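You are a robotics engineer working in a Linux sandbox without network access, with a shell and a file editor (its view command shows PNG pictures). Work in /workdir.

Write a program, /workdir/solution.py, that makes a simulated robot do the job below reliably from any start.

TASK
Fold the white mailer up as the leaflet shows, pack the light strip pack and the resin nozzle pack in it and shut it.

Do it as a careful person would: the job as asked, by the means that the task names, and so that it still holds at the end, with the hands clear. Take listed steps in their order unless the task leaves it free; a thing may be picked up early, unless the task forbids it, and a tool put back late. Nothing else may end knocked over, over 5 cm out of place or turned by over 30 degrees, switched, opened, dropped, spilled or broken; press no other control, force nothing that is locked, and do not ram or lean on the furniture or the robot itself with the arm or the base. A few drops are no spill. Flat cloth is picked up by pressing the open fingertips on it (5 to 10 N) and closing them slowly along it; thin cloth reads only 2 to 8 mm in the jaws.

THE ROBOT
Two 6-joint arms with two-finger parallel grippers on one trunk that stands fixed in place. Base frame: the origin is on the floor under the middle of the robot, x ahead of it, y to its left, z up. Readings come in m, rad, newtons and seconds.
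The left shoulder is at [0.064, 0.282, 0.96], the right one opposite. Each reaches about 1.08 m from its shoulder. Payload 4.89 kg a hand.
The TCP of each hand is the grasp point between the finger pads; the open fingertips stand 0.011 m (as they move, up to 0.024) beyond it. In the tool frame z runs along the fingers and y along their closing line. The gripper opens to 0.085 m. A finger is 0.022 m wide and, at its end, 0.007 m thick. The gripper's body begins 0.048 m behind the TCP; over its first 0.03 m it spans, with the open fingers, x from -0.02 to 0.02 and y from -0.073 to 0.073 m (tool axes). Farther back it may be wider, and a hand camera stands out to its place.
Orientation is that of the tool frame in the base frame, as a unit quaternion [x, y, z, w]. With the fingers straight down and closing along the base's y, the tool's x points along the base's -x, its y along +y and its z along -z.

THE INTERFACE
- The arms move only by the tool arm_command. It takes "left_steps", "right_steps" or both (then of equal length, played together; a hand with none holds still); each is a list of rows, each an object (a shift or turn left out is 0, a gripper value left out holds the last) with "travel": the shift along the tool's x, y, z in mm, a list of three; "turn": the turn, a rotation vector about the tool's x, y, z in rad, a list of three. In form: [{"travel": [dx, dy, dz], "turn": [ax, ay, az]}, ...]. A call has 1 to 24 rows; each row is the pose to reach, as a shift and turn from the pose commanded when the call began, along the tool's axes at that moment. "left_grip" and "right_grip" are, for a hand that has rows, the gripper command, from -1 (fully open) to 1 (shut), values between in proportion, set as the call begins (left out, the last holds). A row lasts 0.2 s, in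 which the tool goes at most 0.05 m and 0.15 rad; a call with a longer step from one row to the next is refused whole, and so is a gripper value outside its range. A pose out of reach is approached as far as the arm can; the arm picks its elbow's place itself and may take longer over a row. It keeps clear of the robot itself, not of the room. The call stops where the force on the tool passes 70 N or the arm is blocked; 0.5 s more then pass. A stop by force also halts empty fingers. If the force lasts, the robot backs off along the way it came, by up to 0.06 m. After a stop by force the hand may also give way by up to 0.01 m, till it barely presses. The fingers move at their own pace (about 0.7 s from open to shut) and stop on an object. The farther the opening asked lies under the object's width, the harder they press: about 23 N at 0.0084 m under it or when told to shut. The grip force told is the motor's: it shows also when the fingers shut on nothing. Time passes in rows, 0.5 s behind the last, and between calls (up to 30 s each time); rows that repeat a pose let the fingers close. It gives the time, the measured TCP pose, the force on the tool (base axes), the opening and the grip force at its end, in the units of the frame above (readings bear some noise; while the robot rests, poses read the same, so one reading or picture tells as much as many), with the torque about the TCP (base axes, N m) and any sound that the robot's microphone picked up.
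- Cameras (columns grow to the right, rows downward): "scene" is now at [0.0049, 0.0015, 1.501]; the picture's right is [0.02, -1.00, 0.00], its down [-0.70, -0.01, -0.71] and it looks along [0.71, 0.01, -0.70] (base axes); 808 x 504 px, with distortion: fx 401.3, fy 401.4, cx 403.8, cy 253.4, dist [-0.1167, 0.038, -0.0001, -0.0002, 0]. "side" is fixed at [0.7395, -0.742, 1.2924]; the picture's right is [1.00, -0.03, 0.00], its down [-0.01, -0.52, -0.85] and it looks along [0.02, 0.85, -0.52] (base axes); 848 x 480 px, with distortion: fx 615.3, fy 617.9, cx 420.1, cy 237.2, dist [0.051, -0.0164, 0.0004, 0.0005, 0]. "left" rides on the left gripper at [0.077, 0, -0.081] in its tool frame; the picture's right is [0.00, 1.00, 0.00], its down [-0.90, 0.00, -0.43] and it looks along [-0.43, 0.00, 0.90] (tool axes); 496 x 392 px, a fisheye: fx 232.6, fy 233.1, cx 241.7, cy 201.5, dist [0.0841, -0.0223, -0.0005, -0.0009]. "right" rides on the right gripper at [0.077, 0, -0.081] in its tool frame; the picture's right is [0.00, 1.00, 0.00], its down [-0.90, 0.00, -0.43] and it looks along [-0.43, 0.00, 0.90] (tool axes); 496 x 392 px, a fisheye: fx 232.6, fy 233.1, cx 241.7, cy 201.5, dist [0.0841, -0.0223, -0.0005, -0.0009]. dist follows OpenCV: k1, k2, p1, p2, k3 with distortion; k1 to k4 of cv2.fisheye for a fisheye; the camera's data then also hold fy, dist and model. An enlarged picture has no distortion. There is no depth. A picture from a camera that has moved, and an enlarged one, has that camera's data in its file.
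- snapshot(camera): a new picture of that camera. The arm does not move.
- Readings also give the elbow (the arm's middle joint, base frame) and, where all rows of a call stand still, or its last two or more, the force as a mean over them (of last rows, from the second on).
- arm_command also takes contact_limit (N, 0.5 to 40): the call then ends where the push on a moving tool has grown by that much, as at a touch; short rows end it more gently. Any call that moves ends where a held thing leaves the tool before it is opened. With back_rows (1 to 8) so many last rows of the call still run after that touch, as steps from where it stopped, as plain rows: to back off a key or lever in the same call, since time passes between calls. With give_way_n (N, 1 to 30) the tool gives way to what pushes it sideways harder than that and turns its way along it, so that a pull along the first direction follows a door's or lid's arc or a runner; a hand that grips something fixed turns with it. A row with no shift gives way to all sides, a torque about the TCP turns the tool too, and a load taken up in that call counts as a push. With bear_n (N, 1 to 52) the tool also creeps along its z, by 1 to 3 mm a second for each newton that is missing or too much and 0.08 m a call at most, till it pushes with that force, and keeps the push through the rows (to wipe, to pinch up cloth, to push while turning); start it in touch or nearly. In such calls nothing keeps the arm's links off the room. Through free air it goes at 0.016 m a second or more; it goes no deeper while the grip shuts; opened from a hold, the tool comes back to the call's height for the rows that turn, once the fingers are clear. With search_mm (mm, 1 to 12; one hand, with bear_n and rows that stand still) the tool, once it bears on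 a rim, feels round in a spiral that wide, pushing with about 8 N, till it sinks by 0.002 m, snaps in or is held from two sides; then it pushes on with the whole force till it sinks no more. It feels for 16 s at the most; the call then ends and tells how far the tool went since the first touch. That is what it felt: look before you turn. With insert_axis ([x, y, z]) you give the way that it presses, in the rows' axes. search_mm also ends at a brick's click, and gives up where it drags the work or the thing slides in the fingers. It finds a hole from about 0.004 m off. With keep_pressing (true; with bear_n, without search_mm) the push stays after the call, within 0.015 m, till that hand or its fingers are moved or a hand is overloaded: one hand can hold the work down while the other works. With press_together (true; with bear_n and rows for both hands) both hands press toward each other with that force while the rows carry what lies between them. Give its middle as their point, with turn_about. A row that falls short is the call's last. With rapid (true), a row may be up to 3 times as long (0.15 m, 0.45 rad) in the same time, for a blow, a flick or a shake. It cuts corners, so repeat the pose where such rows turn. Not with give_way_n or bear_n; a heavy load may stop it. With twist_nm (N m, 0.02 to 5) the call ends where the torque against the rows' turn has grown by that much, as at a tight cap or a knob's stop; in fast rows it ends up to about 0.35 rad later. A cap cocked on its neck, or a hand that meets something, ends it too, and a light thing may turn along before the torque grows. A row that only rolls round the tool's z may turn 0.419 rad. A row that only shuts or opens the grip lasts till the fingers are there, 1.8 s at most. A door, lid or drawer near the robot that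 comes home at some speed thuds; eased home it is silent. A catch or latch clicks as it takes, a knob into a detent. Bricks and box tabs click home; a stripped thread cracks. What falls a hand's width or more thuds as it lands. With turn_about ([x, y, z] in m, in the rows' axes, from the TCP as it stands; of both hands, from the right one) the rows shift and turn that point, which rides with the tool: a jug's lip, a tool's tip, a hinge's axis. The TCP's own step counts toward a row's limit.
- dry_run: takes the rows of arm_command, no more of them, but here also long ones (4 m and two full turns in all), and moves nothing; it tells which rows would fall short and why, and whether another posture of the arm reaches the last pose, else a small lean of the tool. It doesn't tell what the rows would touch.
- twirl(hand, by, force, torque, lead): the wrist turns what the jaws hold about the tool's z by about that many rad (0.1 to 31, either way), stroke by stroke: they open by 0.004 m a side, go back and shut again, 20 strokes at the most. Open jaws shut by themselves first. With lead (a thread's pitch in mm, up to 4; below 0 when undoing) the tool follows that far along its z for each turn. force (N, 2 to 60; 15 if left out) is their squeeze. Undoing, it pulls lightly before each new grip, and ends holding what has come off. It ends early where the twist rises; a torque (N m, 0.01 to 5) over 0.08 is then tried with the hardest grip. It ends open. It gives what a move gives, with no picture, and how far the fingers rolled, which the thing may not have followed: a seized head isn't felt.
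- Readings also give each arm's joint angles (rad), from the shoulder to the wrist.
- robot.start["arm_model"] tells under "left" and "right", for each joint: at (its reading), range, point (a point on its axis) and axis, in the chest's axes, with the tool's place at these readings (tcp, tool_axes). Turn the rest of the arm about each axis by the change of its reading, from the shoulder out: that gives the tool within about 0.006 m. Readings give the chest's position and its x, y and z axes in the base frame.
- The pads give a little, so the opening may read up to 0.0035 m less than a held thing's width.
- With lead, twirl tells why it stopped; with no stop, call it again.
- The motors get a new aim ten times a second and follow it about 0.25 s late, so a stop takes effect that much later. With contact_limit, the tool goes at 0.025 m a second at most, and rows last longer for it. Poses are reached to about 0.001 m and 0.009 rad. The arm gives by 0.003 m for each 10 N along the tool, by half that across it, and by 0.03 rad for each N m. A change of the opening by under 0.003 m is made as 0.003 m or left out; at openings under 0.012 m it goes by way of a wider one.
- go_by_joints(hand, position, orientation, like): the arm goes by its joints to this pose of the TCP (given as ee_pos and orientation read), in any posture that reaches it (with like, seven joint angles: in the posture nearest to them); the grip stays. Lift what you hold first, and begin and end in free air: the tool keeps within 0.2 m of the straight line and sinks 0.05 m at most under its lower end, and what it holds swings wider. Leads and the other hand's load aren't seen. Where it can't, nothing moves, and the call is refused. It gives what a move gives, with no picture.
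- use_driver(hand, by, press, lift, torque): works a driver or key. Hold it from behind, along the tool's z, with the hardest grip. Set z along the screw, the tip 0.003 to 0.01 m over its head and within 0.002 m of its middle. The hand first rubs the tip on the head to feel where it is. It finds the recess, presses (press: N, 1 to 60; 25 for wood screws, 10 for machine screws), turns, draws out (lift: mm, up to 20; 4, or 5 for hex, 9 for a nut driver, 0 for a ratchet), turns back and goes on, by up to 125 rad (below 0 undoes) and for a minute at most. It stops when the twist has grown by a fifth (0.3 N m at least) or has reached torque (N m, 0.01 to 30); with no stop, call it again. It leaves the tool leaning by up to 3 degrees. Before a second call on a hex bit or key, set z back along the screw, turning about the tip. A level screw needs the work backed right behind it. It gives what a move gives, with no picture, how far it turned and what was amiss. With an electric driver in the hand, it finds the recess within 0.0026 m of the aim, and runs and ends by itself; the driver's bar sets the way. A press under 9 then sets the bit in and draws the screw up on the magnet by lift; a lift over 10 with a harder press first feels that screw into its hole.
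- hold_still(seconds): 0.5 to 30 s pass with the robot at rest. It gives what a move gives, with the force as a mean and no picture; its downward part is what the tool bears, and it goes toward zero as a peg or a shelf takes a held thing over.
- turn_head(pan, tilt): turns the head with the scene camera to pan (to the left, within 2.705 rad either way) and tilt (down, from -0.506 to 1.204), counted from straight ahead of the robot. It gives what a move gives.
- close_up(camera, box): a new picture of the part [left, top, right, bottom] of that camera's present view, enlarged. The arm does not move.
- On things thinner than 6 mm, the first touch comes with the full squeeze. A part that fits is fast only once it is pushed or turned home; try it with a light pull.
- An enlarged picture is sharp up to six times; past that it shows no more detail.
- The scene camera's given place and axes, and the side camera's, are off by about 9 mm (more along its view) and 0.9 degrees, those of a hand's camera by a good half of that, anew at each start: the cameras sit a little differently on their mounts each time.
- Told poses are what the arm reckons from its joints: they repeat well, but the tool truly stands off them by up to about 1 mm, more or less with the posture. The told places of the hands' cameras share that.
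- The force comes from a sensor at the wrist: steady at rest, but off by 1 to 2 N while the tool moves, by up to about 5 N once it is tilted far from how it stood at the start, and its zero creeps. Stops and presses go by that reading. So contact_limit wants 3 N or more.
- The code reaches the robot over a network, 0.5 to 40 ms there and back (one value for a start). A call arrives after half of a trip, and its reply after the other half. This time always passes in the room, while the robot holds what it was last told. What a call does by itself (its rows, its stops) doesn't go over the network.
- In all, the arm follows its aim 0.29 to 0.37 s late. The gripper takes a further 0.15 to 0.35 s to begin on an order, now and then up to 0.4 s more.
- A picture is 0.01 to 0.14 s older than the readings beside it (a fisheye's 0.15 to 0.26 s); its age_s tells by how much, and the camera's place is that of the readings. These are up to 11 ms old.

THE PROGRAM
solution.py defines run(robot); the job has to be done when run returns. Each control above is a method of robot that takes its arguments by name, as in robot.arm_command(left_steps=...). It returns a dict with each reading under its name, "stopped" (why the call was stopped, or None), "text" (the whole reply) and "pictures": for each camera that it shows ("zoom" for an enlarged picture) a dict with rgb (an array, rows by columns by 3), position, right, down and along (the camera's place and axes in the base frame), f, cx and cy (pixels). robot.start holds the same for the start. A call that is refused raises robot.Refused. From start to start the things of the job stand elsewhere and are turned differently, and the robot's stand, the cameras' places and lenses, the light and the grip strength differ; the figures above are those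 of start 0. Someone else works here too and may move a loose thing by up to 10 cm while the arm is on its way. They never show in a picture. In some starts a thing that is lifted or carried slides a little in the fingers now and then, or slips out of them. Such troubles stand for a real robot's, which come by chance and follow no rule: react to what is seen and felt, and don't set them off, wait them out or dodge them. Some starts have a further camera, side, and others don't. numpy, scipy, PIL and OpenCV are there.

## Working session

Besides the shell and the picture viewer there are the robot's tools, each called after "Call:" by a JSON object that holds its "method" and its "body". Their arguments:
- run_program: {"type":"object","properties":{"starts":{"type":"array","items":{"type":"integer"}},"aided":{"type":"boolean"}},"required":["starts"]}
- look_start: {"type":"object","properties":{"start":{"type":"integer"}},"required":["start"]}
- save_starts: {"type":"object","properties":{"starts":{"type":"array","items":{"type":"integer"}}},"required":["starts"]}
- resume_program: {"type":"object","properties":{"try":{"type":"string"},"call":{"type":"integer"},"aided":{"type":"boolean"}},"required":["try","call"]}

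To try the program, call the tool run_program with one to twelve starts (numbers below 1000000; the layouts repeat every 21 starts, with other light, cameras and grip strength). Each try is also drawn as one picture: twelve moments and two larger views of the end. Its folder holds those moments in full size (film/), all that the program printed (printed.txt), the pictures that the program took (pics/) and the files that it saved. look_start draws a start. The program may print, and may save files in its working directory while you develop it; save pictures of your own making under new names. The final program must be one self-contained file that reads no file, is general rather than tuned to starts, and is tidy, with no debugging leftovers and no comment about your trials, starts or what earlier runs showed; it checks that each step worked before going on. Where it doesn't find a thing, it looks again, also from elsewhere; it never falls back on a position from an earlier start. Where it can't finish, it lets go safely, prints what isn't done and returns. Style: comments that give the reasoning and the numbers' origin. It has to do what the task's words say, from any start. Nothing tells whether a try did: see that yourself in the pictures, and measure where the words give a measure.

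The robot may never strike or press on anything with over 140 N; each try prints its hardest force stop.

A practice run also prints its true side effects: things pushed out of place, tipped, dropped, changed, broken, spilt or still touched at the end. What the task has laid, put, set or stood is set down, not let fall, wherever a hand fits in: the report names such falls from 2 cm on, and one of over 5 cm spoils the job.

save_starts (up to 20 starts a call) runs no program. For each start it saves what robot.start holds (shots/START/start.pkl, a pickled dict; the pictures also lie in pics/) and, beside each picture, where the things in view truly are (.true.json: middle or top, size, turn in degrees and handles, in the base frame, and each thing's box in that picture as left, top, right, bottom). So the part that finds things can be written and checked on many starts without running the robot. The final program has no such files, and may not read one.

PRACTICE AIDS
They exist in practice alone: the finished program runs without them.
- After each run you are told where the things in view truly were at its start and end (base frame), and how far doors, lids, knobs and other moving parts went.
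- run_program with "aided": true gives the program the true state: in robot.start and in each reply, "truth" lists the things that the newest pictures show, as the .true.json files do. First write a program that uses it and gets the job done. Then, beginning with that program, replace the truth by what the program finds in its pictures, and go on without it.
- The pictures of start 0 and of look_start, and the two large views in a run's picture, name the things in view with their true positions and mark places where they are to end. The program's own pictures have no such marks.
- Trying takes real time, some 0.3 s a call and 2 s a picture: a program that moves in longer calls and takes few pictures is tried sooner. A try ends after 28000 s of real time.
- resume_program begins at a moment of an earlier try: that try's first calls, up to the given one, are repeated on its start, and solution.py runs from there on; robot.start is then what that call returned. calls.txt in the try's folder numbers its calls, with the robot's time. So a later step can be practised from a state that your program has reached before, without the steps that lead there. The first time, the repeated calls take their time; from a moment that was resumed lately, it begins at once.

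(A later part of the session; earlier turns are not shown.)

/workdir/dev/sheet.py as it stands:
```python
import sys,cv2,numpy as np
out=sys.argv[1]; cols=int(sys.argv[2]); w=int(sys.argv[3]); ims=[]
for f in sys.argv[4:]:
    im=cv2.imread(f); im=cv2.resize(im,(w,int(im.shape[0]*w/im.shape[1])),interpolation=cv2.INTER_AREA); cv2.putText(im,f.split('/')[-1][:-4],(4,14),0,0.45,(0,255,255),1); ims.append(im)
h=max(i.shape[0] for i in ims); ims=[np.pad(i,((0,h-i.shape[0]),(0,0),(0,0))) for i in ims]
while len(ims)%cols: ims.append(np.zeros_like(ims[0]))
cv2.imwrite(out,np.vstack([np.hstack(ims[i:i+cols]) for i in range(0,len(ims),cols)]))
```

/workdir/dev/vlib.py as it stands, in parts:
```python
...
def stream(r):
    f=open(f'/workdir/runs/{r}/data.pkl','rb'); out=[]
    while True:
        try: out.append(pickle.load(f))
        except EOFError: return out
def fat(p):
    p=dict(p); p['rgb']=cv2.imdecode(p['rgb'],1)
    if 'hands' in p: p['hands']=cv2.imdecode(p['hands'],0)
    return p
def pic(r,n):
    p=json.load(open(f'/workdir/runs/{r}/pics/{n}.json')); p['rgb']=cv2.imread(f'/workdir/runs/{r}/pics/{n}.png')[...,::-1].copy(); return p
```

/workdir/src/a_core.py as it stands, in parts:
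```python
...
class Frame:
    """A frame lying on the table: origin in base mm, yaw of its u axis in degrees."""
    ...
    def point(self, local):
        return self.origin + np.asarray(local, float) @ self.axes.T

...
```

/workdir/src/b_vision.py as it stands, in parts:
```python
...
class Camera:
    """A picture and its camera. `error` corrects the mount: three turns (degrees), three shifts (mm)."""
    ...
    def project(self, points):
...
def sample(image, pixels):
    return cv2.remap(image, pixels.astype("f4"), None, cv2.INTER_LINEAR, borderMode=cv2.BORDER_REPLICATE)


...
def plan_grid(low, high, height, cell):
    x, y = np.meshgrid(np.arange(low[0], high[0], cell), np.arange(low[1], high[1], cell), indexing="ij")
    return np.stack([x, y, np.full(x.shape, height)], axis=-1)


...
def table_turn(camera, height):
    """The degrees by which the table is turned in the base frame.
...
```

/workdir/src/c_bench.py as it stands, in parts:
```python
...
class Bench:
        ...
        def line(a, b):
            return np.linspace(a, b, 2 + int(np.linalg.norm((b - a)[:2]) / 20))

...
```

```bash
cd /workdir; python3 dev/sheet.py /tmp/a.png 2 808 runs/075_start41/pics/000_scene.png runs/075_start41/pics/023_scene.png; cat dev/vlib.py; cat dev/e7.py
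```

```text
import sys,glob,pickle,json,time,numpy as np,cv2
sys.path.insert(0,'/workdir/dev')
exec(''.join(open(f).read() for f in sorted(glob.glob('/workdir/src/*.py'))))
np.set_printoptions(precision=2,suppress=True,linewidth=200)
def overlay(cam,m,k=1.0,reach=2):
    im=cv2.resize(cam.picture['rgb'][...,::-1],None,fx=k,fy=k,interpolation=cv2.INTER_CUBIC).copy()
    sh,f,px,st=m.edges(cam); off,s=find_steps(cam,px[sh],st[sh],reach)
    for p,q in zip(px[sh],s): cv2.circle(im,tuple(int(v) for v in np.round(((p+0.5)*k-0.5)*8)),10,(0,200,0) if q>0.5 else (0,0,255),-1,cv2.LINE_AA,3)
    return im
def true_frame(T):
    # averages all flat panel centres for finer resolution
    m=[t for t in T if t['name']=='white mailer'][0]; c=np.array(m['centre'])*1000
    loc={'inner wall':(183.0,0),'wall top':(150.6,0),'outer wall':(117.6,0)}
    P=[(0,0)];Q=[c[:2]]
    for t in T:
        n=t['name'].replace('white mailer ','')
        if abs(t.get('now',9))>2: continue
        p={'front wall':(0,-83.6),'back wall':(0,83.6),'lid':(0,165.35),'tuck flap':(0,243.9)}.get(n)
        for k,v in loc.items():
            if n.endswith(k): p=(v[0]*(1 if n.startswith('right') else -1),0)
        if p: P.append(p);Q.append(np.array(t['centre'][:2])*1000)
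    P=np.array(P,float)@[1,1j];Q=np.array(Q)@[1,1j]
    if len(P)<3: return Frame([*c[:2],730],m['yaw'])
    r=((Q-Q.mean())*(P-P.mean()).conj()).sum(); r/=abs(r); o=Q.mean()-r*P.mean()
    return Frame([o.real,o.imag,730],np.degrees(np.angle(r)))
def stream(r):
    f=open(f'/workdir/runs/{r}/data.pkl','rb'); out=[]
    while True:
        try: out.append(pickle.load(f))
        except EOFError: return out
def fat(p):
    p=dict(p); p['rgb']=cv2.imdecode(p['rgb'],1)
    if 'hands' in p: p['hands']=cv2.imdecode(p['hands'],0)
    return p
def pic(r,n):
    p=json.load(open(f'/workdir/runs/{r}/pics/{n}.json')); p['rgb']=cv2.imread(f'/workdir/runs/{r}/pics/{n}.png')[...,::-1].copy(); return p
def run(robot):
    r=robot.snapshot(camera='scene')
    e=Ex(robot,mailer(r)); g=e.g; U,V,B=e.U,e.V,e.B
    Rl=g.cmd['left'][1]; o=(0,0,0.011)
    g.go(left=e.rel('left',0,0,20),step=0.01); g.go(left=at_tip(B(-60,90,16),Rl,o))
    e.hold('left',-60,90,Rl,25)
    e.set(mailer(g.snap())); print(e.c)
    Rr=frame(-Z,-U); off=(-0.011,0,0.024); u=40
    def P(th,r=48): 
        t=np.radians(th); return at_tip(B(u,-54-r*np.cos(t)-1.4*np.sin(t),1.4+r*np.sin(t)-1.4*np.cos(t)),rot(U,max(0,(120-th)*0.4))@Rr,off)
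    last=55; parts=['front wall','Rfront ear','Lfront ear']
    def cyc(top,wait=0):
        nonlocal last
        g.go(right=[P(t) for t in np.linspace(last,top,8)],still=4,step=0.01); e.log('up %d'%top,off=off,parts=parts)
        for w in range(wait): g.last=robot.hold_still(seconds=15); e.log('  waited',off=off,parts=parts)
        last=50
        g.go(right=[P(t) for t in np.linspace(top,last,8)],still=4,step=0.015); e.log('  back',off=off,parts=parts)
    cyc(128); cyc(128); cyc(128,1); cyc(128,3); cyc(140);cyc(140,1); cyc(150); cyc(160)
    g.last=robot.hold_still(seconds=30); e.log('30s',off=off,parts=parts)
    # right front ear: gripper closing along V, inner finger A pushes
    e.set(mailer(g.snap())); print(e.c)
    R=frame(-Z,V); w=0.05; 
    def A(al,r=33,z=28):
        t=np.radians(al); n=np.array([np.sin(t),-np.cos(t)]); d=np.array([np.cos(t),np.sin(t)])
        q=np.array([84.8,-54])+r*d+n*(1.4+11*abs(n[0])+3.3*abs(n[1]))   # centre of finger A
        return at_tip(B(q[0],q[1],z),R,(0,w/2+0.0033,0.021))
    g.go(right=[e.rel('right',0,-20,60),A(-60,z=90),A(-60)],grip={'right':1-2*w/0.085})
    last=-60
    for top in (30,90,120,150):
        g.go(right=[A(t) for t in np.linspace(last,top,8)],still=4,step=0.01); e.log('ear %d'%top,parts=parts); last=top
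    g.go(right=at_tip(B(58,-52.5,26),R),grip={'right':1},still=6); e.log('pinch',parts=parts)
    g.zoom('scene',[330,220,520,350])
    g.go(right=g.cmd['right'],grip={'right':-1},still=5); e.log('open',parts=parts)
    g.go(right=e.rel('right',0,0,60),step=0.01,still=2); e.log('away',parts=parts)
    g.zoom('scene',[330,220,520,350])
```

View /tmp/a.png

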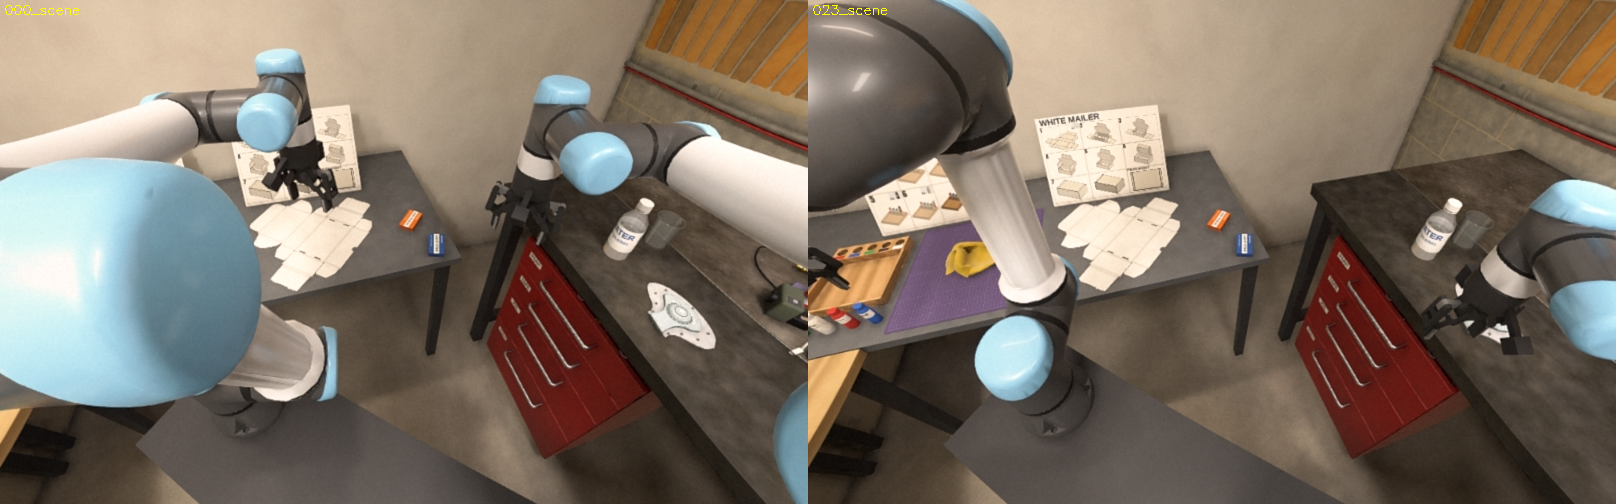

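```bash
cd /workdir; cat > /tmp/t1.py <<'EOF'
import sys; sys.path.insert(0,'/workdir/dev')
from vlib import *
for r in ('075_start41','075_start20'):
    S=stream(r); cal=[d for k,d in S if k=='cal'][0]; x=cal['x']
    n=sorted(glob.glob(f'/workdir/runs/{r}/pics/*_scene.png'))[3].split('/')[-1][:-4]
    p=pic(r,n); cam=Camera(p,x[10:])
    print(r,n,x[10:], table_turn(cam,730))
    grid=plan_grid((400,-600),(1300,800),0,1.5); fr=Frame((0,0,730),45)
    im=sample(p['rgb'],cam.project(fr.point(grid)))[::-1,::-1,::-1].copy()
    for X in (640,1106): cv2.line(im,(0,int((1300-X)/1.5)),(2000,int((1300-X)/1.5)),(0,255,0),1)
    for Y in (337,-343): cv2.line(im,(int((800-Y)/1.5),0),(int((800-Y)/1.5),2000),(0,255,0),1)
    cv2.imwrite(f'/tmp/plan_{r}.png',im)
    for i,q in enumerate(cal['pics']): cv2.imwrite(f'/tmp/h_{r}_{i}.png',fat(q)['rgb'][...,::-1])
EOF
python3 /tmp/t1.py; python3 dev/sheet.py /tmp/a.png 2 900 /tmp/plan_075_start41.png /tmp/plan_075_start20.png;  python3 dev/sheet.py /tmp/b.png 3 496 /tmp/h_075_start41_?.png
```

```text
075_start41 023_scene [-0.3   0.02 -0.35 13.86 -9.42 20.74] 44.94264860649195
075_start20 024_scene [ 0.21 -0.55 -0.11 -3.79 -8.29 -0.24] 44.7323896962859
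```

View /tmp/a.png

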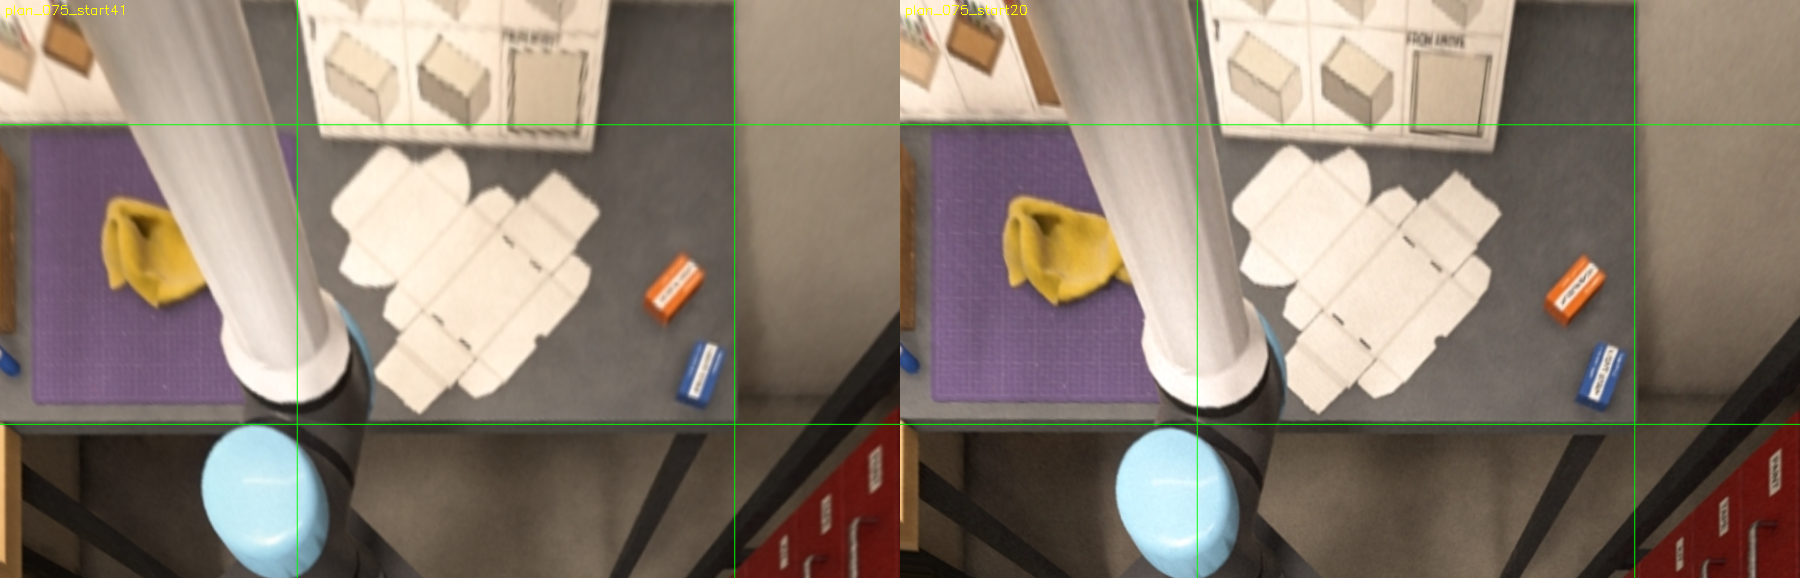

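View /tmp/b.png

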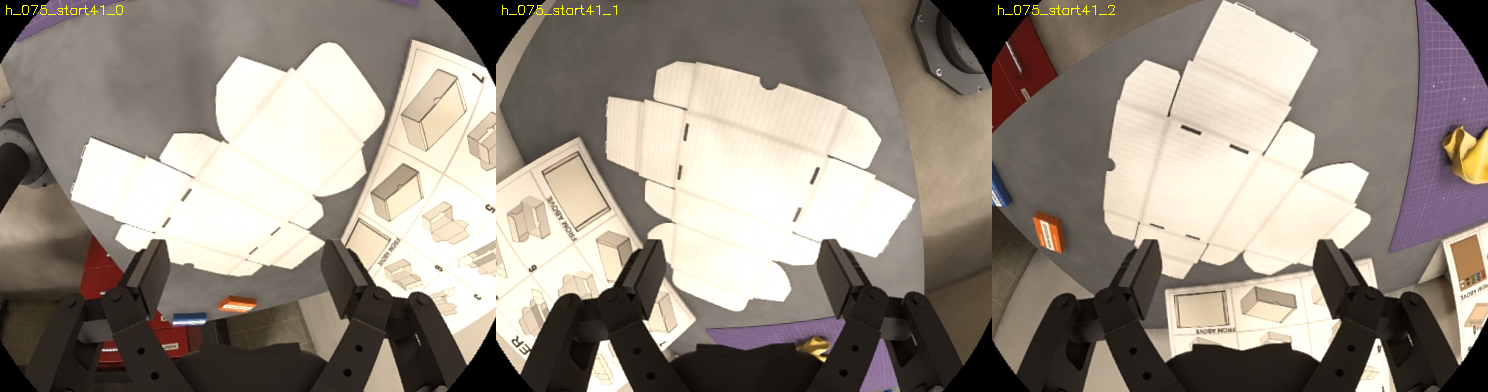

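```bash
cd /workdir; grep "^#7[0-9] " runs/075_start41/calls.log | cut -c1-600; cat dev/dry.py; cat dev/fake.py
```

```text
#70 t=134.4 [-1] n=13 {} {'contact_limit': 12} e=[[-0.5, 0.3, -0.2]] F=[[-0.0, 0.0, 0.0], [-0.0, -0.0, -0.0]] | 
#71 t=135.9 [-1] n=8 {} {'contact_limit': 6} e=[[-0.5, 0.6, 0.0]] F=[[-0.0, 0.0, 0.0], [0.0, -0.0, 1.0]] | stopped in row 5 (left hand): the force on the tool changed by as much as was asked; the commanded pose now lies on the row's line, as far along as the tool got
#72 t=138.4 [-1] n=9 {} {'bear_n': 20, 'keep_pressing': True} e=[[-0.5, 0.6, 0.0]] F=[[-0.0, 0.0, 0.0], [-3.0, -1.0, 19.0]] | 
#74 t=143.0 [1] n=24 {1: 0} {} e=[[0.0, 0.0, 0.0]] F=[[-1.0, 1.0, -0.0], [-2.0, -2.0, 20.0]] | right hand out of reach, approached as far as the arm can: row 18 (row 18: the arm would meet the other arm; short by 0.031 m and 0.035 rad)
#76 t=145.3 [1] n=5 {1: 16.0} {} e=[[0.2, -0.3, -0.3]] F=[[-1.0, 1.0, -0.0], [-3.0, -1.0, 20.0]] | 
#77 t=147.0 [1] n=5 {} {} e=[[0.4, -0.1, 0.1]] F=[[-1.0, 2.0, -0.0], [-3.0, -1.0, 20.0]] | 
#78 t=149.0 [-1] n=5 {-1: 40.5} {} e=[[0.7, 0.2, -2.2]] F=[[-1.0, 1.0, -0.0], [0.0, -1.0, 13.0]] | 
#79 t=151.7 [-1] n=10 {} {} e=[[0.4, -0.1, -4.8]] F=[[-1.0, 1.0, 0.0], [0.0, -0.0, -0.0]] | 
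"""dry.py layout... : plays the whole job on the stand-in"""
exec(open('/workdir/dev/fake.py').read())
import time
def play(n, verbose=True):
    job = Fake(LAYOUTS[n]); t0 = time.time()
    for name, step in job.steps():
        job.step = ''.join(w[0] for w in name.split()[:-2]) + ' ' + ' '.join(name.split()[-2:])
        try: step()
        except Trouble as e: job.ev.append('FAIL %s: %s' % (name, e)); break
        job.ev.append('|')
    if verbose: print(n, job.table.front, job.table.left, ' '.join(job.ev), '%.0fs' % (time.time() - t0))
    return job
AB = {v: k for k, v in {n: (n if ' ' not in n else n[0].upper() + {'front ear': 'fe', 'back ear': 'be', 'wing': 'wing', 'wall': 'out', 'top': 'top', 'inner': 'in'}[n.split(' ', 1)[1]]) for n in PANELS}.items()}
def grips(job, lim=8):
    """gripper against card, table, packs and the other gripper, in free moves"""
    W = {}; T = job.table
    def put(k, v): W[k] = min(W.get(k, (1e9,)), v)
    for r in job.hands.rec:
        F = geo.frames({k: r[4].get(v, 0) for k, v in AB.items()}); free = re.search('travel|park|let_go|carry|unclamp|feel_to|pack:$|pick|set_down', r[0])
        for s in r[5]:
            X, N = clouds(r, s); L = r[3].local(X); loc = r[3].local_pose(r[1][s], s)[0].round().astype(int).tolist()
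            if free and np.abs(L[:, :2]).max(1).min() < 300:
                for n in geo.PAN:
                    if n == 'base' or n[1:] in ('out', 'top', 'in', 'fe', 'be') and 'lock' in r[0] or n[1:] in ('out', 'top', 'in') and r[4][AB[n[0] + 'out']] < 5: continue
                    d = geo.panel_dist(n, F, L); i = d.argmin(); put((r[0], 'card'), (round(d[i]), n, HAND[s][0], str(N[i]), loc))
            P = T.local(X); d = box_dist(P, (T.front, T.right, -40), (T.front + 700, 2000, 0)); d[np.char.startswith(N, 'pad') | np.char.startswith(N, 'back')] += 10
            i = d.argmin(); put((r[0], 'table'), (round(d[i]), HAND[s][0], str(N[i]), loc))
            if not re.search('pick|carry|set_down|pack:$', r[0]):
                for f in r[6].values():
                    d = box_dist(f.local(X), (-24, -42, 0), (24, 42, 17)); i = d.argmin(); put((r[0], 'pack'), (round(d[i]), HAND[s][0], str(N[i]), loc))
        if np.linalg.norm(r[1][RIGHT][0] - r[1][LEFT][0]) < 400:
            (A, NA), (B, NB) = clouds(r, RIGHT), clouds(r, LEFT); d, i = cKDTree(A).query(B, distance_upper_bound=60); k = d.argmin()
            if np.isfinite(d[k]): put((r[0], 'hands'), (round(d[k]), str(NA[i[k]]), str(NB[k])))
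    for k, v in W.items():
        if v[0] < lim and not (k[1] == 'card' and re.search('wall:.*(hold|let_go|unclamp)|set_down|wing:let_go|lid:.*hold|crease_back/let_go', k[0]) and v[0] > -2 and np.abs(v[-1][:2]).max() < 101) and not (k[1] == 'pack' and 'clear_packs' in k[0]): print('     ', k, v)
def explain(job, frame, stages):
    """the tightest margins, by name"""
    out = []; T = job.table
    for k, (side, poses, hold) in enumerate(stages):
        arms = {side: arm_shape(side, [frame.pose(p, side) for p in poses])}
        if hold:
            arms[-side] = arm_shape(-side, [frame.pose(held(hold, 20), -side)])
            g = gaps(arms[side][0], arms[-side][0]) - BALLS[:, None] - BALLS; i = np.unravel_index(g.argmin(), g.shape)
            out.append((g.min(), f'st{k} arms pose{i[0]} {i[1] // 8},{i[2] // 8}'))
        for s, (balls, stretch, limits) in arms.items():
            x, y, z = np.moveaxis(T.local(balls), -1, 0)
            G = dict(table=np.maximum(T.front - x, z), leaflet=np.maximum(T.back - x, z - 300) - 10, counter=np.maximum(y - T.right + 185, z - 135) - 45, bottle=np.maximum(y - T.right + 270, z - 330) - 10, stand=np.maximum(balls[..., 0] - 160, balls[..., 2] - 800))
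            for n, g in G.items():
                g = g - BALLS; i = np.unravel_index(g.argmin(), g.shape); out.append((g.min(), f'st{k} {HAND[s][0]} {n} pose{i[0]} link{i[1] // 8}'))
            out += [(stretch.min(), f'st{k} {HAND[s][0]} far pose{stretch.argmin()}'), (limits.min(), f'st{k} {HAND[s][0]} limit pose{limits.argmin()}')]
    return ['%.0f %s' % o for o in sorted(out)[:3]]
if __name__ == '__main__':
    for a in sys.argv[1:]:
        if a.isdigit():
            job = play(int(a))
            if '-g' in sys.argv: grips(job)
            if '-c' in sys.argv: report(check(job.hands.rec, job.turn, job.table.front, job.table.left), room=15, arms=10)
"""Kinematic stand-in: plays the job's moves with ideal folds; gives poses for clearance and reach checks."""
import sys, pickle, re
sys.path.insert(0, '/workdir/dev')
import numpy as np, geo
src = ''.join(open(f'/workdir/src/{n}.py').read() for n in ('a_core', 'b_vision', 'c_bench', 'd_job'))
src = '\n'.join(l for l in src.split('\n') if not l.endswith('#dev'))
exec(compile(src, 'job', 'exec'))
START = pickle.load(open('/workdir/shots/0/start.pkl', 'rb'))
MODEL = START['arm_model']
def fk(side, q):
    m = MODEL[HAND[side]]; o, A, P, AX = np.array([0, 0, 960.]), np.eye(3), [], []
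    for a, at, p, ax in zip(q, m['at'], m['point'], m['axis']):
        p = np.array(p) * 1000; P.append(o + A @ p); AX.append(A @ ax)
        S = turn(ax, np.degrees(a - at)); o, A = o + A @ (p - S @ p), A @ S
    return o + A @ (np.array(m['tcp']) * 1000), A @ np.array(m['tool_axes']).T, np.array(P), np.array(AX)
def ik(side, pose, q):
    lo, hi = np.array(MODEL[HAND[side]]['range']).T
    for _ in range(30):
        p, R, P, AX = fk(side, q)
        e = np.r_[pose[0] - p, 300 * rotvec(pose[1] @ R.T)]
        if np.linalg.norm(e) < 0.3: break
        J = np.vstack([np.cross(AX, p - P).T, 300 * AX.T])
        d = np.linalg.solve(J.T @ J + 100 * np.eye(7), J.T @ e)
        q = np.clip(q + d * min(1, 0.3 / np.abs(d).max()), lo, hi)
    return q, np.linalg.norm(e)
def links(side, q):
    """capsules (a, b, r, name) of the arm"""
    p, R, P, AX = fk(side, q); ax = AX[1] * side   # toward the inside
    w2 = P[6] - 100 * R[:, 2]
    return [(P[1], P[3] + 138 * ax, 58, 'upper'), (P[3] - 55 * ax, P[3] + 200 * ax, 60, 'elbow'), (P[3], P[4], 42, 'fore'), (P[4] - 45 * ax, P[5], 42, 'w1'),
            (P[5] + 0.5 * (P[5] - w2), w2, 42, 'w2'), (w2 - 50 * R[:, 2], P[6], 42, 'w3')]
class FakeHands(Hands):
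    def __init__(s, job):
        s.job = job; s.clicks = 0; s.carrying = False; s.rec = []; s.w = {RIGHT: 85, LEFT: 85}; s.at = {}
        s.reply = {'time_s': 0}
    def pose(s, side): return s.at[side]
    def opening(s, side): return max(s.w[side], 2)
    def force(s, side): return np.zeros(3)
    def read(s, side, name): return 4
    def wait(s, t): pass
    def call(s, rows, openings, options):
        import traceback
        tag = s.job.step + ':' + '/'.join([f.name for f in traceback.extract_stack() if f.filename == 'job' and f.name not in ('move', 'go', 'fold')][1:4])
        s.w.update(openings); s.reply = {'time_s': 0}
        for i in range(len(next(iter(rows.values())))):
            for side in rows: s.at[side] = s.aim[side] = rows[side][i]
            if not s.rec or any(np.linalg.norm(s.rec[-1][1][k][0] - s.at[k][0]) + 100 * np.abs(s.rec[-1][1][k][1] - s.at[k][1]).max() > 0.5 for k in HAND) or s.rec[-1][2] != s.w:
                s.rec.append((tag, dict(s.at), dict(s.w), s.job.box, dict(s.job.folds), list(rows), dict(s.job.packs)))
LAYOUTS = pickle.load(open('/workdir/dev/layouts.pkl', 'rb'))
LAYOUTS[20] = dict(box=(836, 41, -42), packs=dict(zip(PACKS, ((701, -288, 0), (833, -247, 0)))), table=dict(front=640, left=337, right=-343, back=1106), turn=45)
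class Fake(Job):
    def __init__(s, lay):
        s.hands = FakeHands(s); s.folds = dict.fromkeys(list(PANELS)[1:], 0.0); s.unsure = set(); s.clicks_before = {}; s.inside = []; s.surveyed = None; s.ev = []; s.step = ''
        s.turn = lay.get('turn', 0); s.lead = LEFT if s.turn > 18 else RIGHT; s.loose = {}
        t = s.table = Table.__new__(Table); Frame.__init__(t, 730 * Z, s.turn)
        for k in ('front', 'left', 'right', 'back'): setattr(t, k, lay['table'][k])
        s.box = Frame(t.point((*lay['box'][:2], 0)), lay['box'][2] + s.turn)
        s.packs = {k: Frame(t.point((*v[:2], 0)), v[2] + s.turn) for k, v in lay['packs'].items()}
        for h in HAND: s.hands.at[h] = (SHOULDER[h] + turn(Z, s.turn / 2) @ [550, 60 * h, 60], turn(Z, -90) @ attitude())
        s.hands.aim = dict(s.hands.at)
    def look(s, *a): s.unsure = set()
    def calibrate(s):
        side = s.lead; over = s.facing(side, s.box.point(BLANK_MIDDLE))
        for place, axes in (((100, -50, 170), attitude(out=15, back=-15, spin=80)), ((-70, -50, 180), attitude(back=-15, spin=-80)), ((0, -90, 170), attitude(back=-15))):
            s.travel(side, s.box.local_pose(over.pose((np.array(place), axes), side), side), 85, 0)
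        s.park(side)
    def lay_out(s):
        s.park(*HAND); s.calibrate(); s.end_wall_station(); s.calibrate()
    def check_place(s, *a, **k): pass
    def where(s, f): return '(%d,%d,%d)' % (s.table.local(f.origin)[0] - s.table.front, s.table.local(f.origin)[1], wrap(f.yaw - s.table.yaw + 90))
    def station(s, ways, skew=None, carried=()):
        k = super().station(ways, skew, carried); s.ev.append('%s#%d:%d' % (s.where(s.box), k, s.arm_room(s.box, ways[k])))
        if '-x' in sys.argv: print(s.step, s.ev[-1], explain(s, s.box, ways[k]))
        return k
    def drag(s, way): s.ev.append('d'); super().drag(way)
    def slide(s, goal): s.ev.append('s'); super().slide(goal)
    def press(s, side, force, depth=18):
        p, R = s.here(side); tip = (p + R @ [0, 0, tip_depth(s.hands.w[side])])[2]
        s.go(side, s.here(side, (0, 0, -min(depth, tip - (4 if tip < 40 else 62)))))
    def square_walls(s, side):
        super().square_walls(side); s.hands.clicks += 2
    def clamp(s, side):
        s.hands.w[side] = 9
        if s.locked(-side): s.hands.clicks += 2
    def lid_is_down(s): return True
    def packed(s, name): return name in s.inside
    def pack_under_hand(s, name, *a): return s.packs[name]
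    def find_pack(s, name): return s.packs[name]
    def pick(s, name, pack): s.held = name; super().pick(name, pack)
    def short_of(s, *a): return 0
    def set_down(s):
        p, R = s.hands.aim[s.lead]; super().set_down(); q = p + R @ [0, 0, 18]
        if np.abs(s.box.local(q)[:2]).max() < 50: s.inside.append(s.held); del s.packs[s.held]
        else: s.packs[s.held] = Frame([*q[:2], 730], np.degrees(np.arctan2(R[1, 0], R[0, 0])) + 90); s.ev.append(s.held[0].upper() + s.where(s.packs[s.held]))
def clouds(r, side):
    C, N = geo.grip_cloud(r[2][side]); p, R = r[1][side]
    return p + C @ R.T, N
def box_dist(X, lo, hi):
    d = np.maximum(np.array(lo) - X, X - np.array(hi))
    return np.linalg.norm(np.maximum(d, 0), axis=-1) + np.minimum(d.max(-1), 0)
def room_dist(X, f, m):
    return {'counter': box_dist(X, (-2000, -3000, 0), (f + 130, m - 866, 865)), 'table': box_dist(X, (f, m - 680, 690), (f + 700, m + 900, 730)),
            'bottle': box_dist(X, (f - 263, m - 1020, 865), (f - 197, m - 954, 1060)), 'polish': box_dist(X, (f + 60, m + 330, 730), (f + 330, m + 600, 805)),
            'leaflet': box_dist(X, (f + 480, m - 470, 730), (f + 700, m + 600, 1030))}
def solve(side, pose, q=None):
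    if q is not None:
        q2, e = ik(side, pose, q)
        return q2, e
    q = np.array(MODEL[HAND[side]]['at']); a = fk(side, q)[:2]
    for t in np.linspace(0, 1, 15): q, e = ik(side, between(a, pose, t), q)
    return q, e
def check(rec, yaw, f, m, every=2):
    """per tag: worst reach miss, room clearance, arm-arm clearance. yaw: the room's turn in the robot's frame"""
    W = turn(Z, yaw); q = {s: None for s in HAND}; out = {}; last = {}; caps = {}
    for r in rec[::every]:
        o = out.setdefault(r[0], {'miss': (0,), 'room': (1e9,), 'arms': (1e9,), 'j': []})
        for s in HAND:
            if s in last and np.allclose(last[s][0], r[1][s][0]) and np.allclose(last[s][1], r[1][s][1]): continue
            last[s] = r[1][s]
            q[s], e = solve(s, r[1][s], q[s])
            loc = lambda s: r[3].local_pose(r[1][s], s)[0].round().astype(int).tolist()
            o['miss'] = max(o['miss'], (round(float(e)), HAND[s][0], round(float(np.degrees(q[s][3]))), round(float(np.degrees(q[s][6]))), loc(s)))
            o['j'].append((s, q[s]))
            L = links(s, q[s]); X = np.vstack([np.linspace(a, b, 10) for a, b, _, _ in L]) @ W; R = np.repeat([l[2] for l in L], 10); N = np.repeat([l[3] for l in L], 10)
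            caps[s] = X, R, N
            for k, d in room_dist(X, f, m).items():
                i = (d - R).argmin(); o['room'] = min(o['room'], (round(float((d - R)[i])), HAND[s][0], k, str(N[i]), loc(s)))
        (A, RA, NA), (B, RB, NB) = caps[RIGHT], caps[LEFT]
        D = np.linalg.norm(A[:, None] - B, axis=2) - RA[:, None] - RB; i, j = np.unravel_index(D.argmin(), D.shape)
        o['arms'] = min(o['arms'], (round(float(D[i, j])), str(NA[i]), str(NB[j]), loc(RIGHT), loc(LEFT)))
    return out
def report(out, room=40, arms=25):
    for k, o in out.items():
        el = [np.degrees(q[3]) for s, q in o['j']] or [90]
        t = [f"MISS {o['miss']}" * (o['miss'][0] > 1), f"room {o['room']}" * (o['room'][0] < room), f"arms {o['arms']}" * (o['arms'][0] < arms), f'elbow {min(el):.0f}' * int(min(el) < 15), f'elbow {max(el):.0f}' * int(max(el) > 159)]
        if any(t): print('  ', k, ' '.join(x for x in t if x))
```

```bash
cd /workdir; python3 dev/dry.py 20 -c 2>&1 | cut -c1-330; sed -n 1,5p runs/075_start41/calls.txt | cut -c1-300; grep -n "" runs/075_start41/calls.txt | sed -n 86,96p | cut -c1-200
```

```text
20 640 337 d d (22,98,0)#2:42 | (22,98,0)#2:42 | s (22,98,-45)#0:32 | s (22,83,-30)#0:23 | s (62,53,0)#2:20 | s (102,99,-30)#1:44 | s (22,98,0)#0:27 s (62,53,-30)#0:21 | L(372,-300,0) R(402,-190,0) s (22,-231,0)#1:20 s (82,-66,-45)#1:20 | s (62,99,0)#0:34 | (62,99,0)#0:34 | s (22,114,-30)#0:20 | s (22,-96,-30)#1:20 | s (102,-171
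   falt right wall:lock/square_walls/unclamp arms (3, 'w3', 'w2', [85, 3, 26], [86, -5, 83])
1 0.1 s snapshot
2 6.3 s arm_command
3 6.3 s snapshot
4 6.9 s close_up
5 7.1 s close_up
86:86 166.7 s close_up
87:87 170.2 s arm_command
88:88 171.7 s arm_command
89:89 174.8 s arm_command
90:90 174.8 s close_up
91:91 179.4 s arm_command
92:92 179.4 s close_up
93:93 181.7 s arm_command
94:94 183.3 s arm_command
95:95 189.8 s arm_command
96:96 192.4 s arm_command
```

```bash
cd /workdir; cut -c1-250 runs/075_start0/full.log | sed -n '/fold and lock the left/,$p' | head -70
```

```text
== fold and lock the left wall #245 t=525 real 693 
  look #247 0.94 moved [0 0] -0.0 | box [-3  1  0] -1 t0  | 
  goal [  22. -238.] 0 [23.9 23.9]
  look #249 0.98 moved [0 0] -0.0 | box [-3  1  0] -1 t0  | Rbe:94/84
  look #256 0.93 moved [0 1] 0.6 | box [-3  0  1] -1 t0  | 
  station [  22.7 -237.6] 0.6 [23. 23.]
  look #258 0.96 moved [0 0] 0.0 | box [-3  0  1] -1 t0  | Rbe:94/84
  felt 731.1 w26
  look #262 0.96 moved [0 0] -0.0 | box [-2  0  0] -1 t0  | Rbe:94/84
  side up: #268 t=578 [ 91 -18  88] F [3 1 1] w0 box [-2  3  0] -3 t0 Lin=6 Ltop=9 Lfe=99 Lout=92 Lbe=98
  look #271 0.95 moved [0 3] -1.9 | box [-2  0  0] -1 t0 Lin=1 Ltop=1 Lfe=91 | Rbe:94/84 Lout:48/nan
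  look #276 0.94 moved [0 0] -0.0 | box [-3 -1  0] -1 t0  | 
  station [  25.4 -237.7] -1.4 [42.]
  look #278 0.96 moved [0 0] -0.0 | box [-3 -1  0] -1 t0 Lbe=86 | Rbe:93/84
  felt 731.0 w25
  look #282 0.95 moved [0 0] 0.0 | box [-3 -1  0] -1 t0 Lout=48 | Rbe:93/84
  rolled: #287 [64.  17.8 53.2] F [-1  5 26] w43.7 g5.7 out 105.4 top 75.6 in 14.5 tab [ 8.5 42.2] fe 150 be 150 front 69.8 back 69.7
TROUBLE a hand was stopped (stopped in row 9 (left hand): the force on the tool passed its limit at 76 N (the readings are from after the stop); the commanded pose is now the measured one) ['side_wall:1625', 'lock:1646', 'go:791', 'move:259', 'move:2
  trouble: #291 t=624 [46 -2  4] F [ 0 -2  5] w24 box [-3  0  0] -1 t0 Ltop=60 Lin=35 Lout=105 Lbe=148 Lfe=149 front=68 back=68
== fold and lock the left wall #297 t=641 real 853 
  look #299 0.36 moved [3 3] -0.3 | box [  7 -13   0] 4 t0  | Lout:70/nan Ltop:48/nan Lin:12/nan
  look #301 0.36 moved [3 3] -0.3 | box [  7 -13   0] 4 t0  | Lout:70/nan Ltop:48/nan Lin:12/nan
  look #303 0.36 moved [4 4] -0.2 | box [  7 -13   0] 4 t0  | Lout:69/nan Ltop:50/nan Lin:52/nan
TROUBLE the mailer is not to be seen ['side_wall:1615', 'survey:950', 'look:943']
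  trouble: #304 t=643 [ 598 -111  237] F [0 0 0] w40 box [11 -9  0] 4 t0 
== fold and lock the left wall #307 t=655 real 871 
  look #308 0.36 moved [3 4] -0.3 | box [  7 -13   0] 4 t0  | Lout:69/nan Ltop:50/nan Lin:52/nan
  look #310 0.36 moved [3 5] -0.5 | box [  8 -15   0] 5 t0  | Lout:70/nan Ltop:48/nan Lin:50/nan
  look #312 0.36 moved [4 4] -0.2 | box [  7 -13   0] 4 t0  | Lout:69/nan Ltop:50/nan Lin:52/nan
TROUBLE the mailer is not to be seen ['side_wall:1615', 'survey:950', 'look:943']
  trouble: #313 t=655 [ 598 -111  239] F [0 0 0] w56 box [11 -9  0] 4 t0 
END #313 real 885
```

```bash
cd /workdir; for r in 075_start0 075_start19 075_start3; do echo "## $r"; grep -n "rolled\|side up\|touch:\|== fold and lock" runs/$r/full.log | cut -c1-220; done; cut -c1-200 runs/075_start0/full.log | sed -n '/== fold the front/,/fold and lock the left/p' | grep -v felt | grep -v "t0  | $"; ls runs/075_start0/pics | grep zoom.png | tail -22 | tr '\n' ' '
```

```text
## 075_start0
75:== fold and lock the left wall #245 t=525 real 693 
84:  side up: #268 t=578 [ 91 -18  88] F [3 1 1] w0 box [-2  3  0] -3 t0 Lin=6 Ltop=9 Lfe=99 Lout=92 Lbe=98
91:  rolled: #287 [64.  17.8 53.2] F [-1  5 26] w43.7 g5.7 out 105.4 top 75.6 in 14.5 tab [ 8.5 42.2] fe 150 be 150 front 69.8 back 69.7
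94:== fold and lock the left wall #297 t=641 real 853 
100:== fold and lock the left wall #307 t=655 real 871 
## 075_start19
74:== fold and lock the left wall #239 t=494 real 647 
83:  side up: #262 t=545 [ 93 -19  86] F [ 2  0 -2] w0 box [0 3 1] -2 t0 Lin=5 Ltop=8 Lfe=93 Lout=91 Lbe=93
90:  rolled: #281 [69.5 13.8 39.3] F [6 1 5] w41.6 g3.7 out 91.9 top 68.0 in 61.5 tab [35.3 23.5] fe 100 be 99 front 80.1 back 79.3
91:  touch: #286 [85.4 13.5 20.6] F [8 1 0] w9.2 g12.6 out 90.3 top 61.7 in 117.9 tab [81.6  4.4] fe 90 be 90 front 80.6 back 80.5
98:== fold and lock the right wall #312 t=642 real 873 
106:  side up: #334 t=692 [ 94 -16  88] F [1 1 1] w0 box [-2  5  1] 2 t0 Rin=3 Rtop=4 Rfe=90 Rout=90 Rbe=90
113:  rolled: #353 [69.4 17.5 40.8] F [2 0 6] w40.8 g2.2 out 90.4 top 99.5 in 25.1 tab [32.4 25.1] fe 90 be 90 front 88.2 back 88.0
114:  touch: #358 [82.4 17.7 25. ] F [ 0 -1  1] w14.8 g10.1 out 89.3 top 72.7 in 100.1 tab [74.1  3.8] fe 89 be 89 front 88.2 back 88.0
## 075_start3
76:== fold and lock the left wall #247 t=523 real 656 
87:  side up: #279 t=598 [ 93 -19  91] F [0 3 2] w0 box [0 2 3] -3 t0 Lin=5 Ltop=7 Lfe=94 Lout=91 Lbe=92
94:  rolled: #298 [68.4 14.5 45.7] F [ 5  3 10] w42.5 g4.7 out 93.1 top 48.1 in 75.3 tab [32.  29.4] fe 108 be 104 front 79.7 back 77.2
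95:  touch: #303 [81.3 14.2 26.8] F [1 5 0] w18.0 g11.1 out 89.8 top 52.5 in 115.4 tab [70.3  6.7] fe 90 be 90 front 79.5 back 78.6
103:== fold and lock the right wall #334 t=708 real 931 
111:  side up: #355 t=759 [ 96 -16  87] F [ 3  0 -1] w0 box [-3  5  3] 4 t0 Rin=2 Rtop=3 Rfe=89 Rout=90 Rbe=89
121:  rolled: #383 [70.1 15.7 36.2] F [1 0 3] w40.3 g0.8 out 90.4 top 99.4 in 34.0 tab [38.2 18.1] fe 90 be 90 front 88.2 back 88.0
122:  touch: #388 [82.4 15.3 19.4] F [-4  0  0] w14.9 g4.3 out 89.5 top 70.8 in 103.7 tab [75.9  3.8] fe 89 be 89 front 88.2 back 88.0
== fold the front and back walls #109 t=193 real 228 {'yaw': 0.3, 'left': 281.7, 'front': 588.5, 'right': -399.3, 'back': 1023.5}
  station [  24.4 -240. ] -0.8 [22.6 22.6 22.6 25.3 25.3 25.3]
  base up: #121 t=221 [ 32   2 142] F [2 0 0] w0 box [-2 39 51] -2 t72 back=72 front=5
  look #132 0.98 moved [ 0 -1] -0.2 | box [-2  1 -1] -0 t0 back=32 front=1 | back:32/32
  over 153.4 147.8: #139 t=261 [ 29 -26  28] F [ 5 -5  8] w0 box [-3  2 -1] -1 t0 front=141 Lfe=-12 Rfe=-12
  look #143 0.97 moved [0 1] -0.2 | box [-2  1 -1] -1 t0 front=84 Rfe=-1 Lfe=-1 | front:84/84
  over 148.6 146.3: #160 t=316 [45  7 44] F [0 3 6] w0 box [-2  0  0] -1 t0 Rbe=-9 Lbe=-9 lid=7 back=141
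  look #164 0.94 moved [0 0] -0.2 | box [-2  1  0] -1 t0 Lbe=-1 back=83 Rbe=-1 lid=1 | back:84/83
== fold the right back ear #167 t=338 real 441 
  station [  24.9 -239.7] -1.3 [24.5 24.5 24.5]
  look #184 0.93 moved [0 0] 0.1 | box [-3  0  0] -1 t0 Rbe=84 | Rbe:94/84
== fold the right front ear #187 t=386 real 505 
  station [  25.1 -239.8] -1.2 [24.7 24.7 24.7]
  look #191 0.93 moved [0 0] 0.0 | box [-3  0  0] -1 t0 back=79 | Rbe:94/84
  look #195 0.93 moved [0 0] -0.0 | box [-3  0  0] -1 t0  | Rbe:94/84
  look #203 0.92 moved [0 0] 0.1 | box [-3  0  0] -1 t0 Rfe=84 | Rfe:87/84 Rbe:94/84
== fold the left back ear #206 t=432 real 569 
  station [  25.5 -239.7] -1.2 [24.7 24.7 24.7]
  look #210 0.94 moved [0 0] -0.0 | box [-3  0  0] -1 t0 front=81 | Rbe:94/84
  look #214 0.94 moved [0 0] -0.0 | box [-3  0  0] -1 t0  | Rbe:94/84
  look #223 0.94 moved [0 0] 0.0 | box [-3  0  0] -1 t0 Lbe=86 | Rbe:94/84 Lbe:85/86
== fold the left front ear #226 t=480 real 634 
  station [  25.5 -239.8] -1.2 [24.7 24.7 24.7]
  look #230 0.94 moved [0 0] 0.0 | box [-3  0  0] -1 t0  | Rbe:94/84
  look #234 0.94 moved [0 0] -0.0 | box [-3  0  0] -1 t0  | Rbe:94/84
  look #242 0.93 moved [0 1] -0.3 | box [-3  1  0] -1 t0 Lfe=91 | Rbe:94/84 Lfe:90/91
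== fold and lock the left wall #245 t=525 real 693 
275_zoom.png 284_zoom.png 289_zoom.png 291_zoom.png 299_zoom.png 301_zoom.png 305_zoom.png 312_zoom.png 315_zoom.png 320_zoom.png 322_zoom.png 326_zoom.png 332_zoom.png 336_zoom.png 345_zoom.png 347_zoom.png 349_zoom.png 350_zoom.png 354_zoom.png 356_zoom.png 358_zoom.png 359_zoom.png 
```

```bash
cd /workdir; python3 dev/sheet.py /tmp/a.png 2 808 runs/075_start0/pics/{326,332,336,345}_zoom.png; grep "^#28[3-9]\|^#29[0-1]" runs/075_start0/calls.log | cut -c1-250; grep -h "rolled" runs/069*/full.log | cut -c1-160
```

```text
#283 t=607.4 [-1] n=16 {-1: 40} {} e=[[-2.6, -4.3, 2.1]] F=[[-4.0, -2.0, 23.0], [2.0, 2.0, 2.0]] | 
#284 t=608.5 [-1] n=2 {} {} e=[[-2.2, -4.2, 2.6]] F=[[-4.0, -2.0, 24.0], [2.0, 2.0, 2.0]] | 
#285 t=614.0 [-1] n=24 {} {} e=[[-2.5, -3.5, 3.6]] F=[[-4.0, -2.0, 24.0], [3.0, 4.0, 2.0]] | 
#286 t=617.8 [-1] n=12 {} {} e=[[-0.7, -5.9, 15.5]] F=[[-3.0, -1.0, 24.0], [5.0, -1.0, 26.0]] | 
#288 t=620.5 [-1] n=7 {} {} e=[[4.3, -11.3, 27.5]] F=[[-3.0, -1.0, 23.0], [17.0, -15.0, 49.0]] | 
#289 t=622.2 [-1] n=6 {-1: 22} {} e=[[0.0, 0.0, 0.0]] F=[[-3.0, 0.0, 23.0], [-10.0, -2.0, 17.0]] | stopped in row 4 (left hand): the held thing left the tool; the commanded pose is now the measured one
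#290 t=624.5 [-1] n=12 {-1: 22} {} e=[[0.0, 0.0, 0.0]] F=[[-2.0, 0.0, 5.0], [-2.0, 2.0, 9.0]] | stops so far: 1, the hardest at 76 N stopped in row 9 (left hand): the force on the tool passed its limit at 76 N (the readings are from after the stop); 
  rolled: #276 [69.9 17.7 37.8] F [0 0 4] w40.7 g1.7 out 91.6 top 69.5 in 61.4 tab [36.3 22.5] fe 98 be 98 front 79.7 back 79.6
  rolled: #337 [71.2 18.9 37.8] F [1 0 2] w40.3 g0.5 out 90.4 top 99.5 in 31.2 tab [36.3 20.2] fe 90 be 90 front 88.5 back 88.0
  rolled: #228 [70.  18.1 37.4] F [1 1 1] w40.4 g0.7 out 90.9 top 72.7 in 59.5 tab [37.3 21.8] fe 96 be 96 front 81.1 back 80.2
  rolled: #289 [70.  17.9 37.5] F [-1  1  2] w40.4 g0.7 out 90.4 top 99.4 in 30.1 tab [35.5 21.1] fe 90 be 90 front 88.1 back 88.0
  rolled: #228 [69.5 18.5 39. ] F [3 0 2] w40.3 g0.9 out 91.3 top 70.6 in 60.6 tab [36.6 22.5] fe 98 be 98 front 80.1 back 79.7
  rolled: #288 [69.9 17.  37.7] F [0 2 3] w40.3 g1.6 out 90.4 top 99.5 in 30.1 tab [35.5 21. ] fe 90 be 90 front 88.4 back 87.9
  rolled: #218 [70.  18.  38.1] F [1 0 4] w40.3 g0.6 out 90.9 top 75.7 in 56.0 tab [36.9 21.8] fe 96 be 96 front 81.1 back 81.1
  rolled: #280 [69.5 18.3 39.6] F [3 0 5] w40.8 g1.7 out 90.4 top 99.5 in 29.2 tab [35.  21.8] fe 90 be 90 front 88.1 back 88.0
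  rolled: #209 [70.1 18.2 37.4] F [1 1 4] w40.3 g1.0 out 90.9 top 72.8 in 58.8 tab [36.9 22.3] fe 94 be 97 front 81.5 back 80.2
  rolled: #271 [70.2 18.9 39.9] F [ 2 -3  2] w40.0 g0.2 out 90.4 top 99.5 in 26.3 tab [33.1 24.1] fe 90 be 90 front 88.1 back 87.9
  rolled: #219 [70.4 17.9 37.5] F [ 0 -2  3] w40.5 g0.6 out 90.4 top 70.1 in 63.6 tab [38.7 21.4] fe 92 be 95 front 81.6 back 79.5
  rolled: #273 [70.4 19.5 38.4] F [3 2 6] w40.7 g1.3 out 90.4 top 99.5 in 29.8 tab [35.3 21.3] fe 90 be 90 front 88.0 back 88.0
  rolled: #269 [70.1 18.8 37.9] F [ 3 -1  5] w40.4 g1.0 out 91.4 top 71.4 in 59.8 tab [36.5 22.3] fe 98 be 98 front 80.1 back 80.1
  rolled: #333 [69.2 16.6 39.5] F [1 0 4] w40.4 g1.6 out 90.4 top 99.2 in 27.3 tab [33.5 23.6] fe 90 be 90 front 86.8 back 87.4
  rolled: #255 [69.8 18.1 37.5] F [ 5 -1  5] w40.8 g1.7 out 91.4 top 72.7 in 61.4 tab [38.5 20. ] fe 98 be 98 front 81.4 back 80.5
  rolled: #308 [70.6 18.3 38.5] F [ 3 -4  3] w40.1 g0.5 out 90.4 top 99.4 in 32.7 tab [37.2 19.1] fe 90 be 90 front 88.0 back 87.9
  rolled: #282 [69.5 17.2 39.7] F [ 3 -1  6] w40.8 g2.9 out 91.6 top 70.3 in 60.3 tab [36.  22.7] fe 99 be 98 front 81.1 back 79.7
  rolled: #343 [69.4 16.7 38.9] F [0 1 2] w40.0 g1.1 out 90.4 top 99.5 in 29.4 tab [35.1 21.6] fe 90 be 90 front 88.3 back 88.0
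  rolled: #184 [70.7 18.4 37.3] F [-1  0  1] w40.3 g0.7 out 91.1 top 71.1 in 59.6 tab [36.3 23. ] fe 97 be 97 front 80.1 back 79.8
  rolled: #244 [70.3 16.8 37.8] F [0 1 2] w40.0 g0.6 out 90.4 top 99.1 in 30.2 tab [35.3 21.3] fe 90 be 90 front 86.0 back 87.4
```

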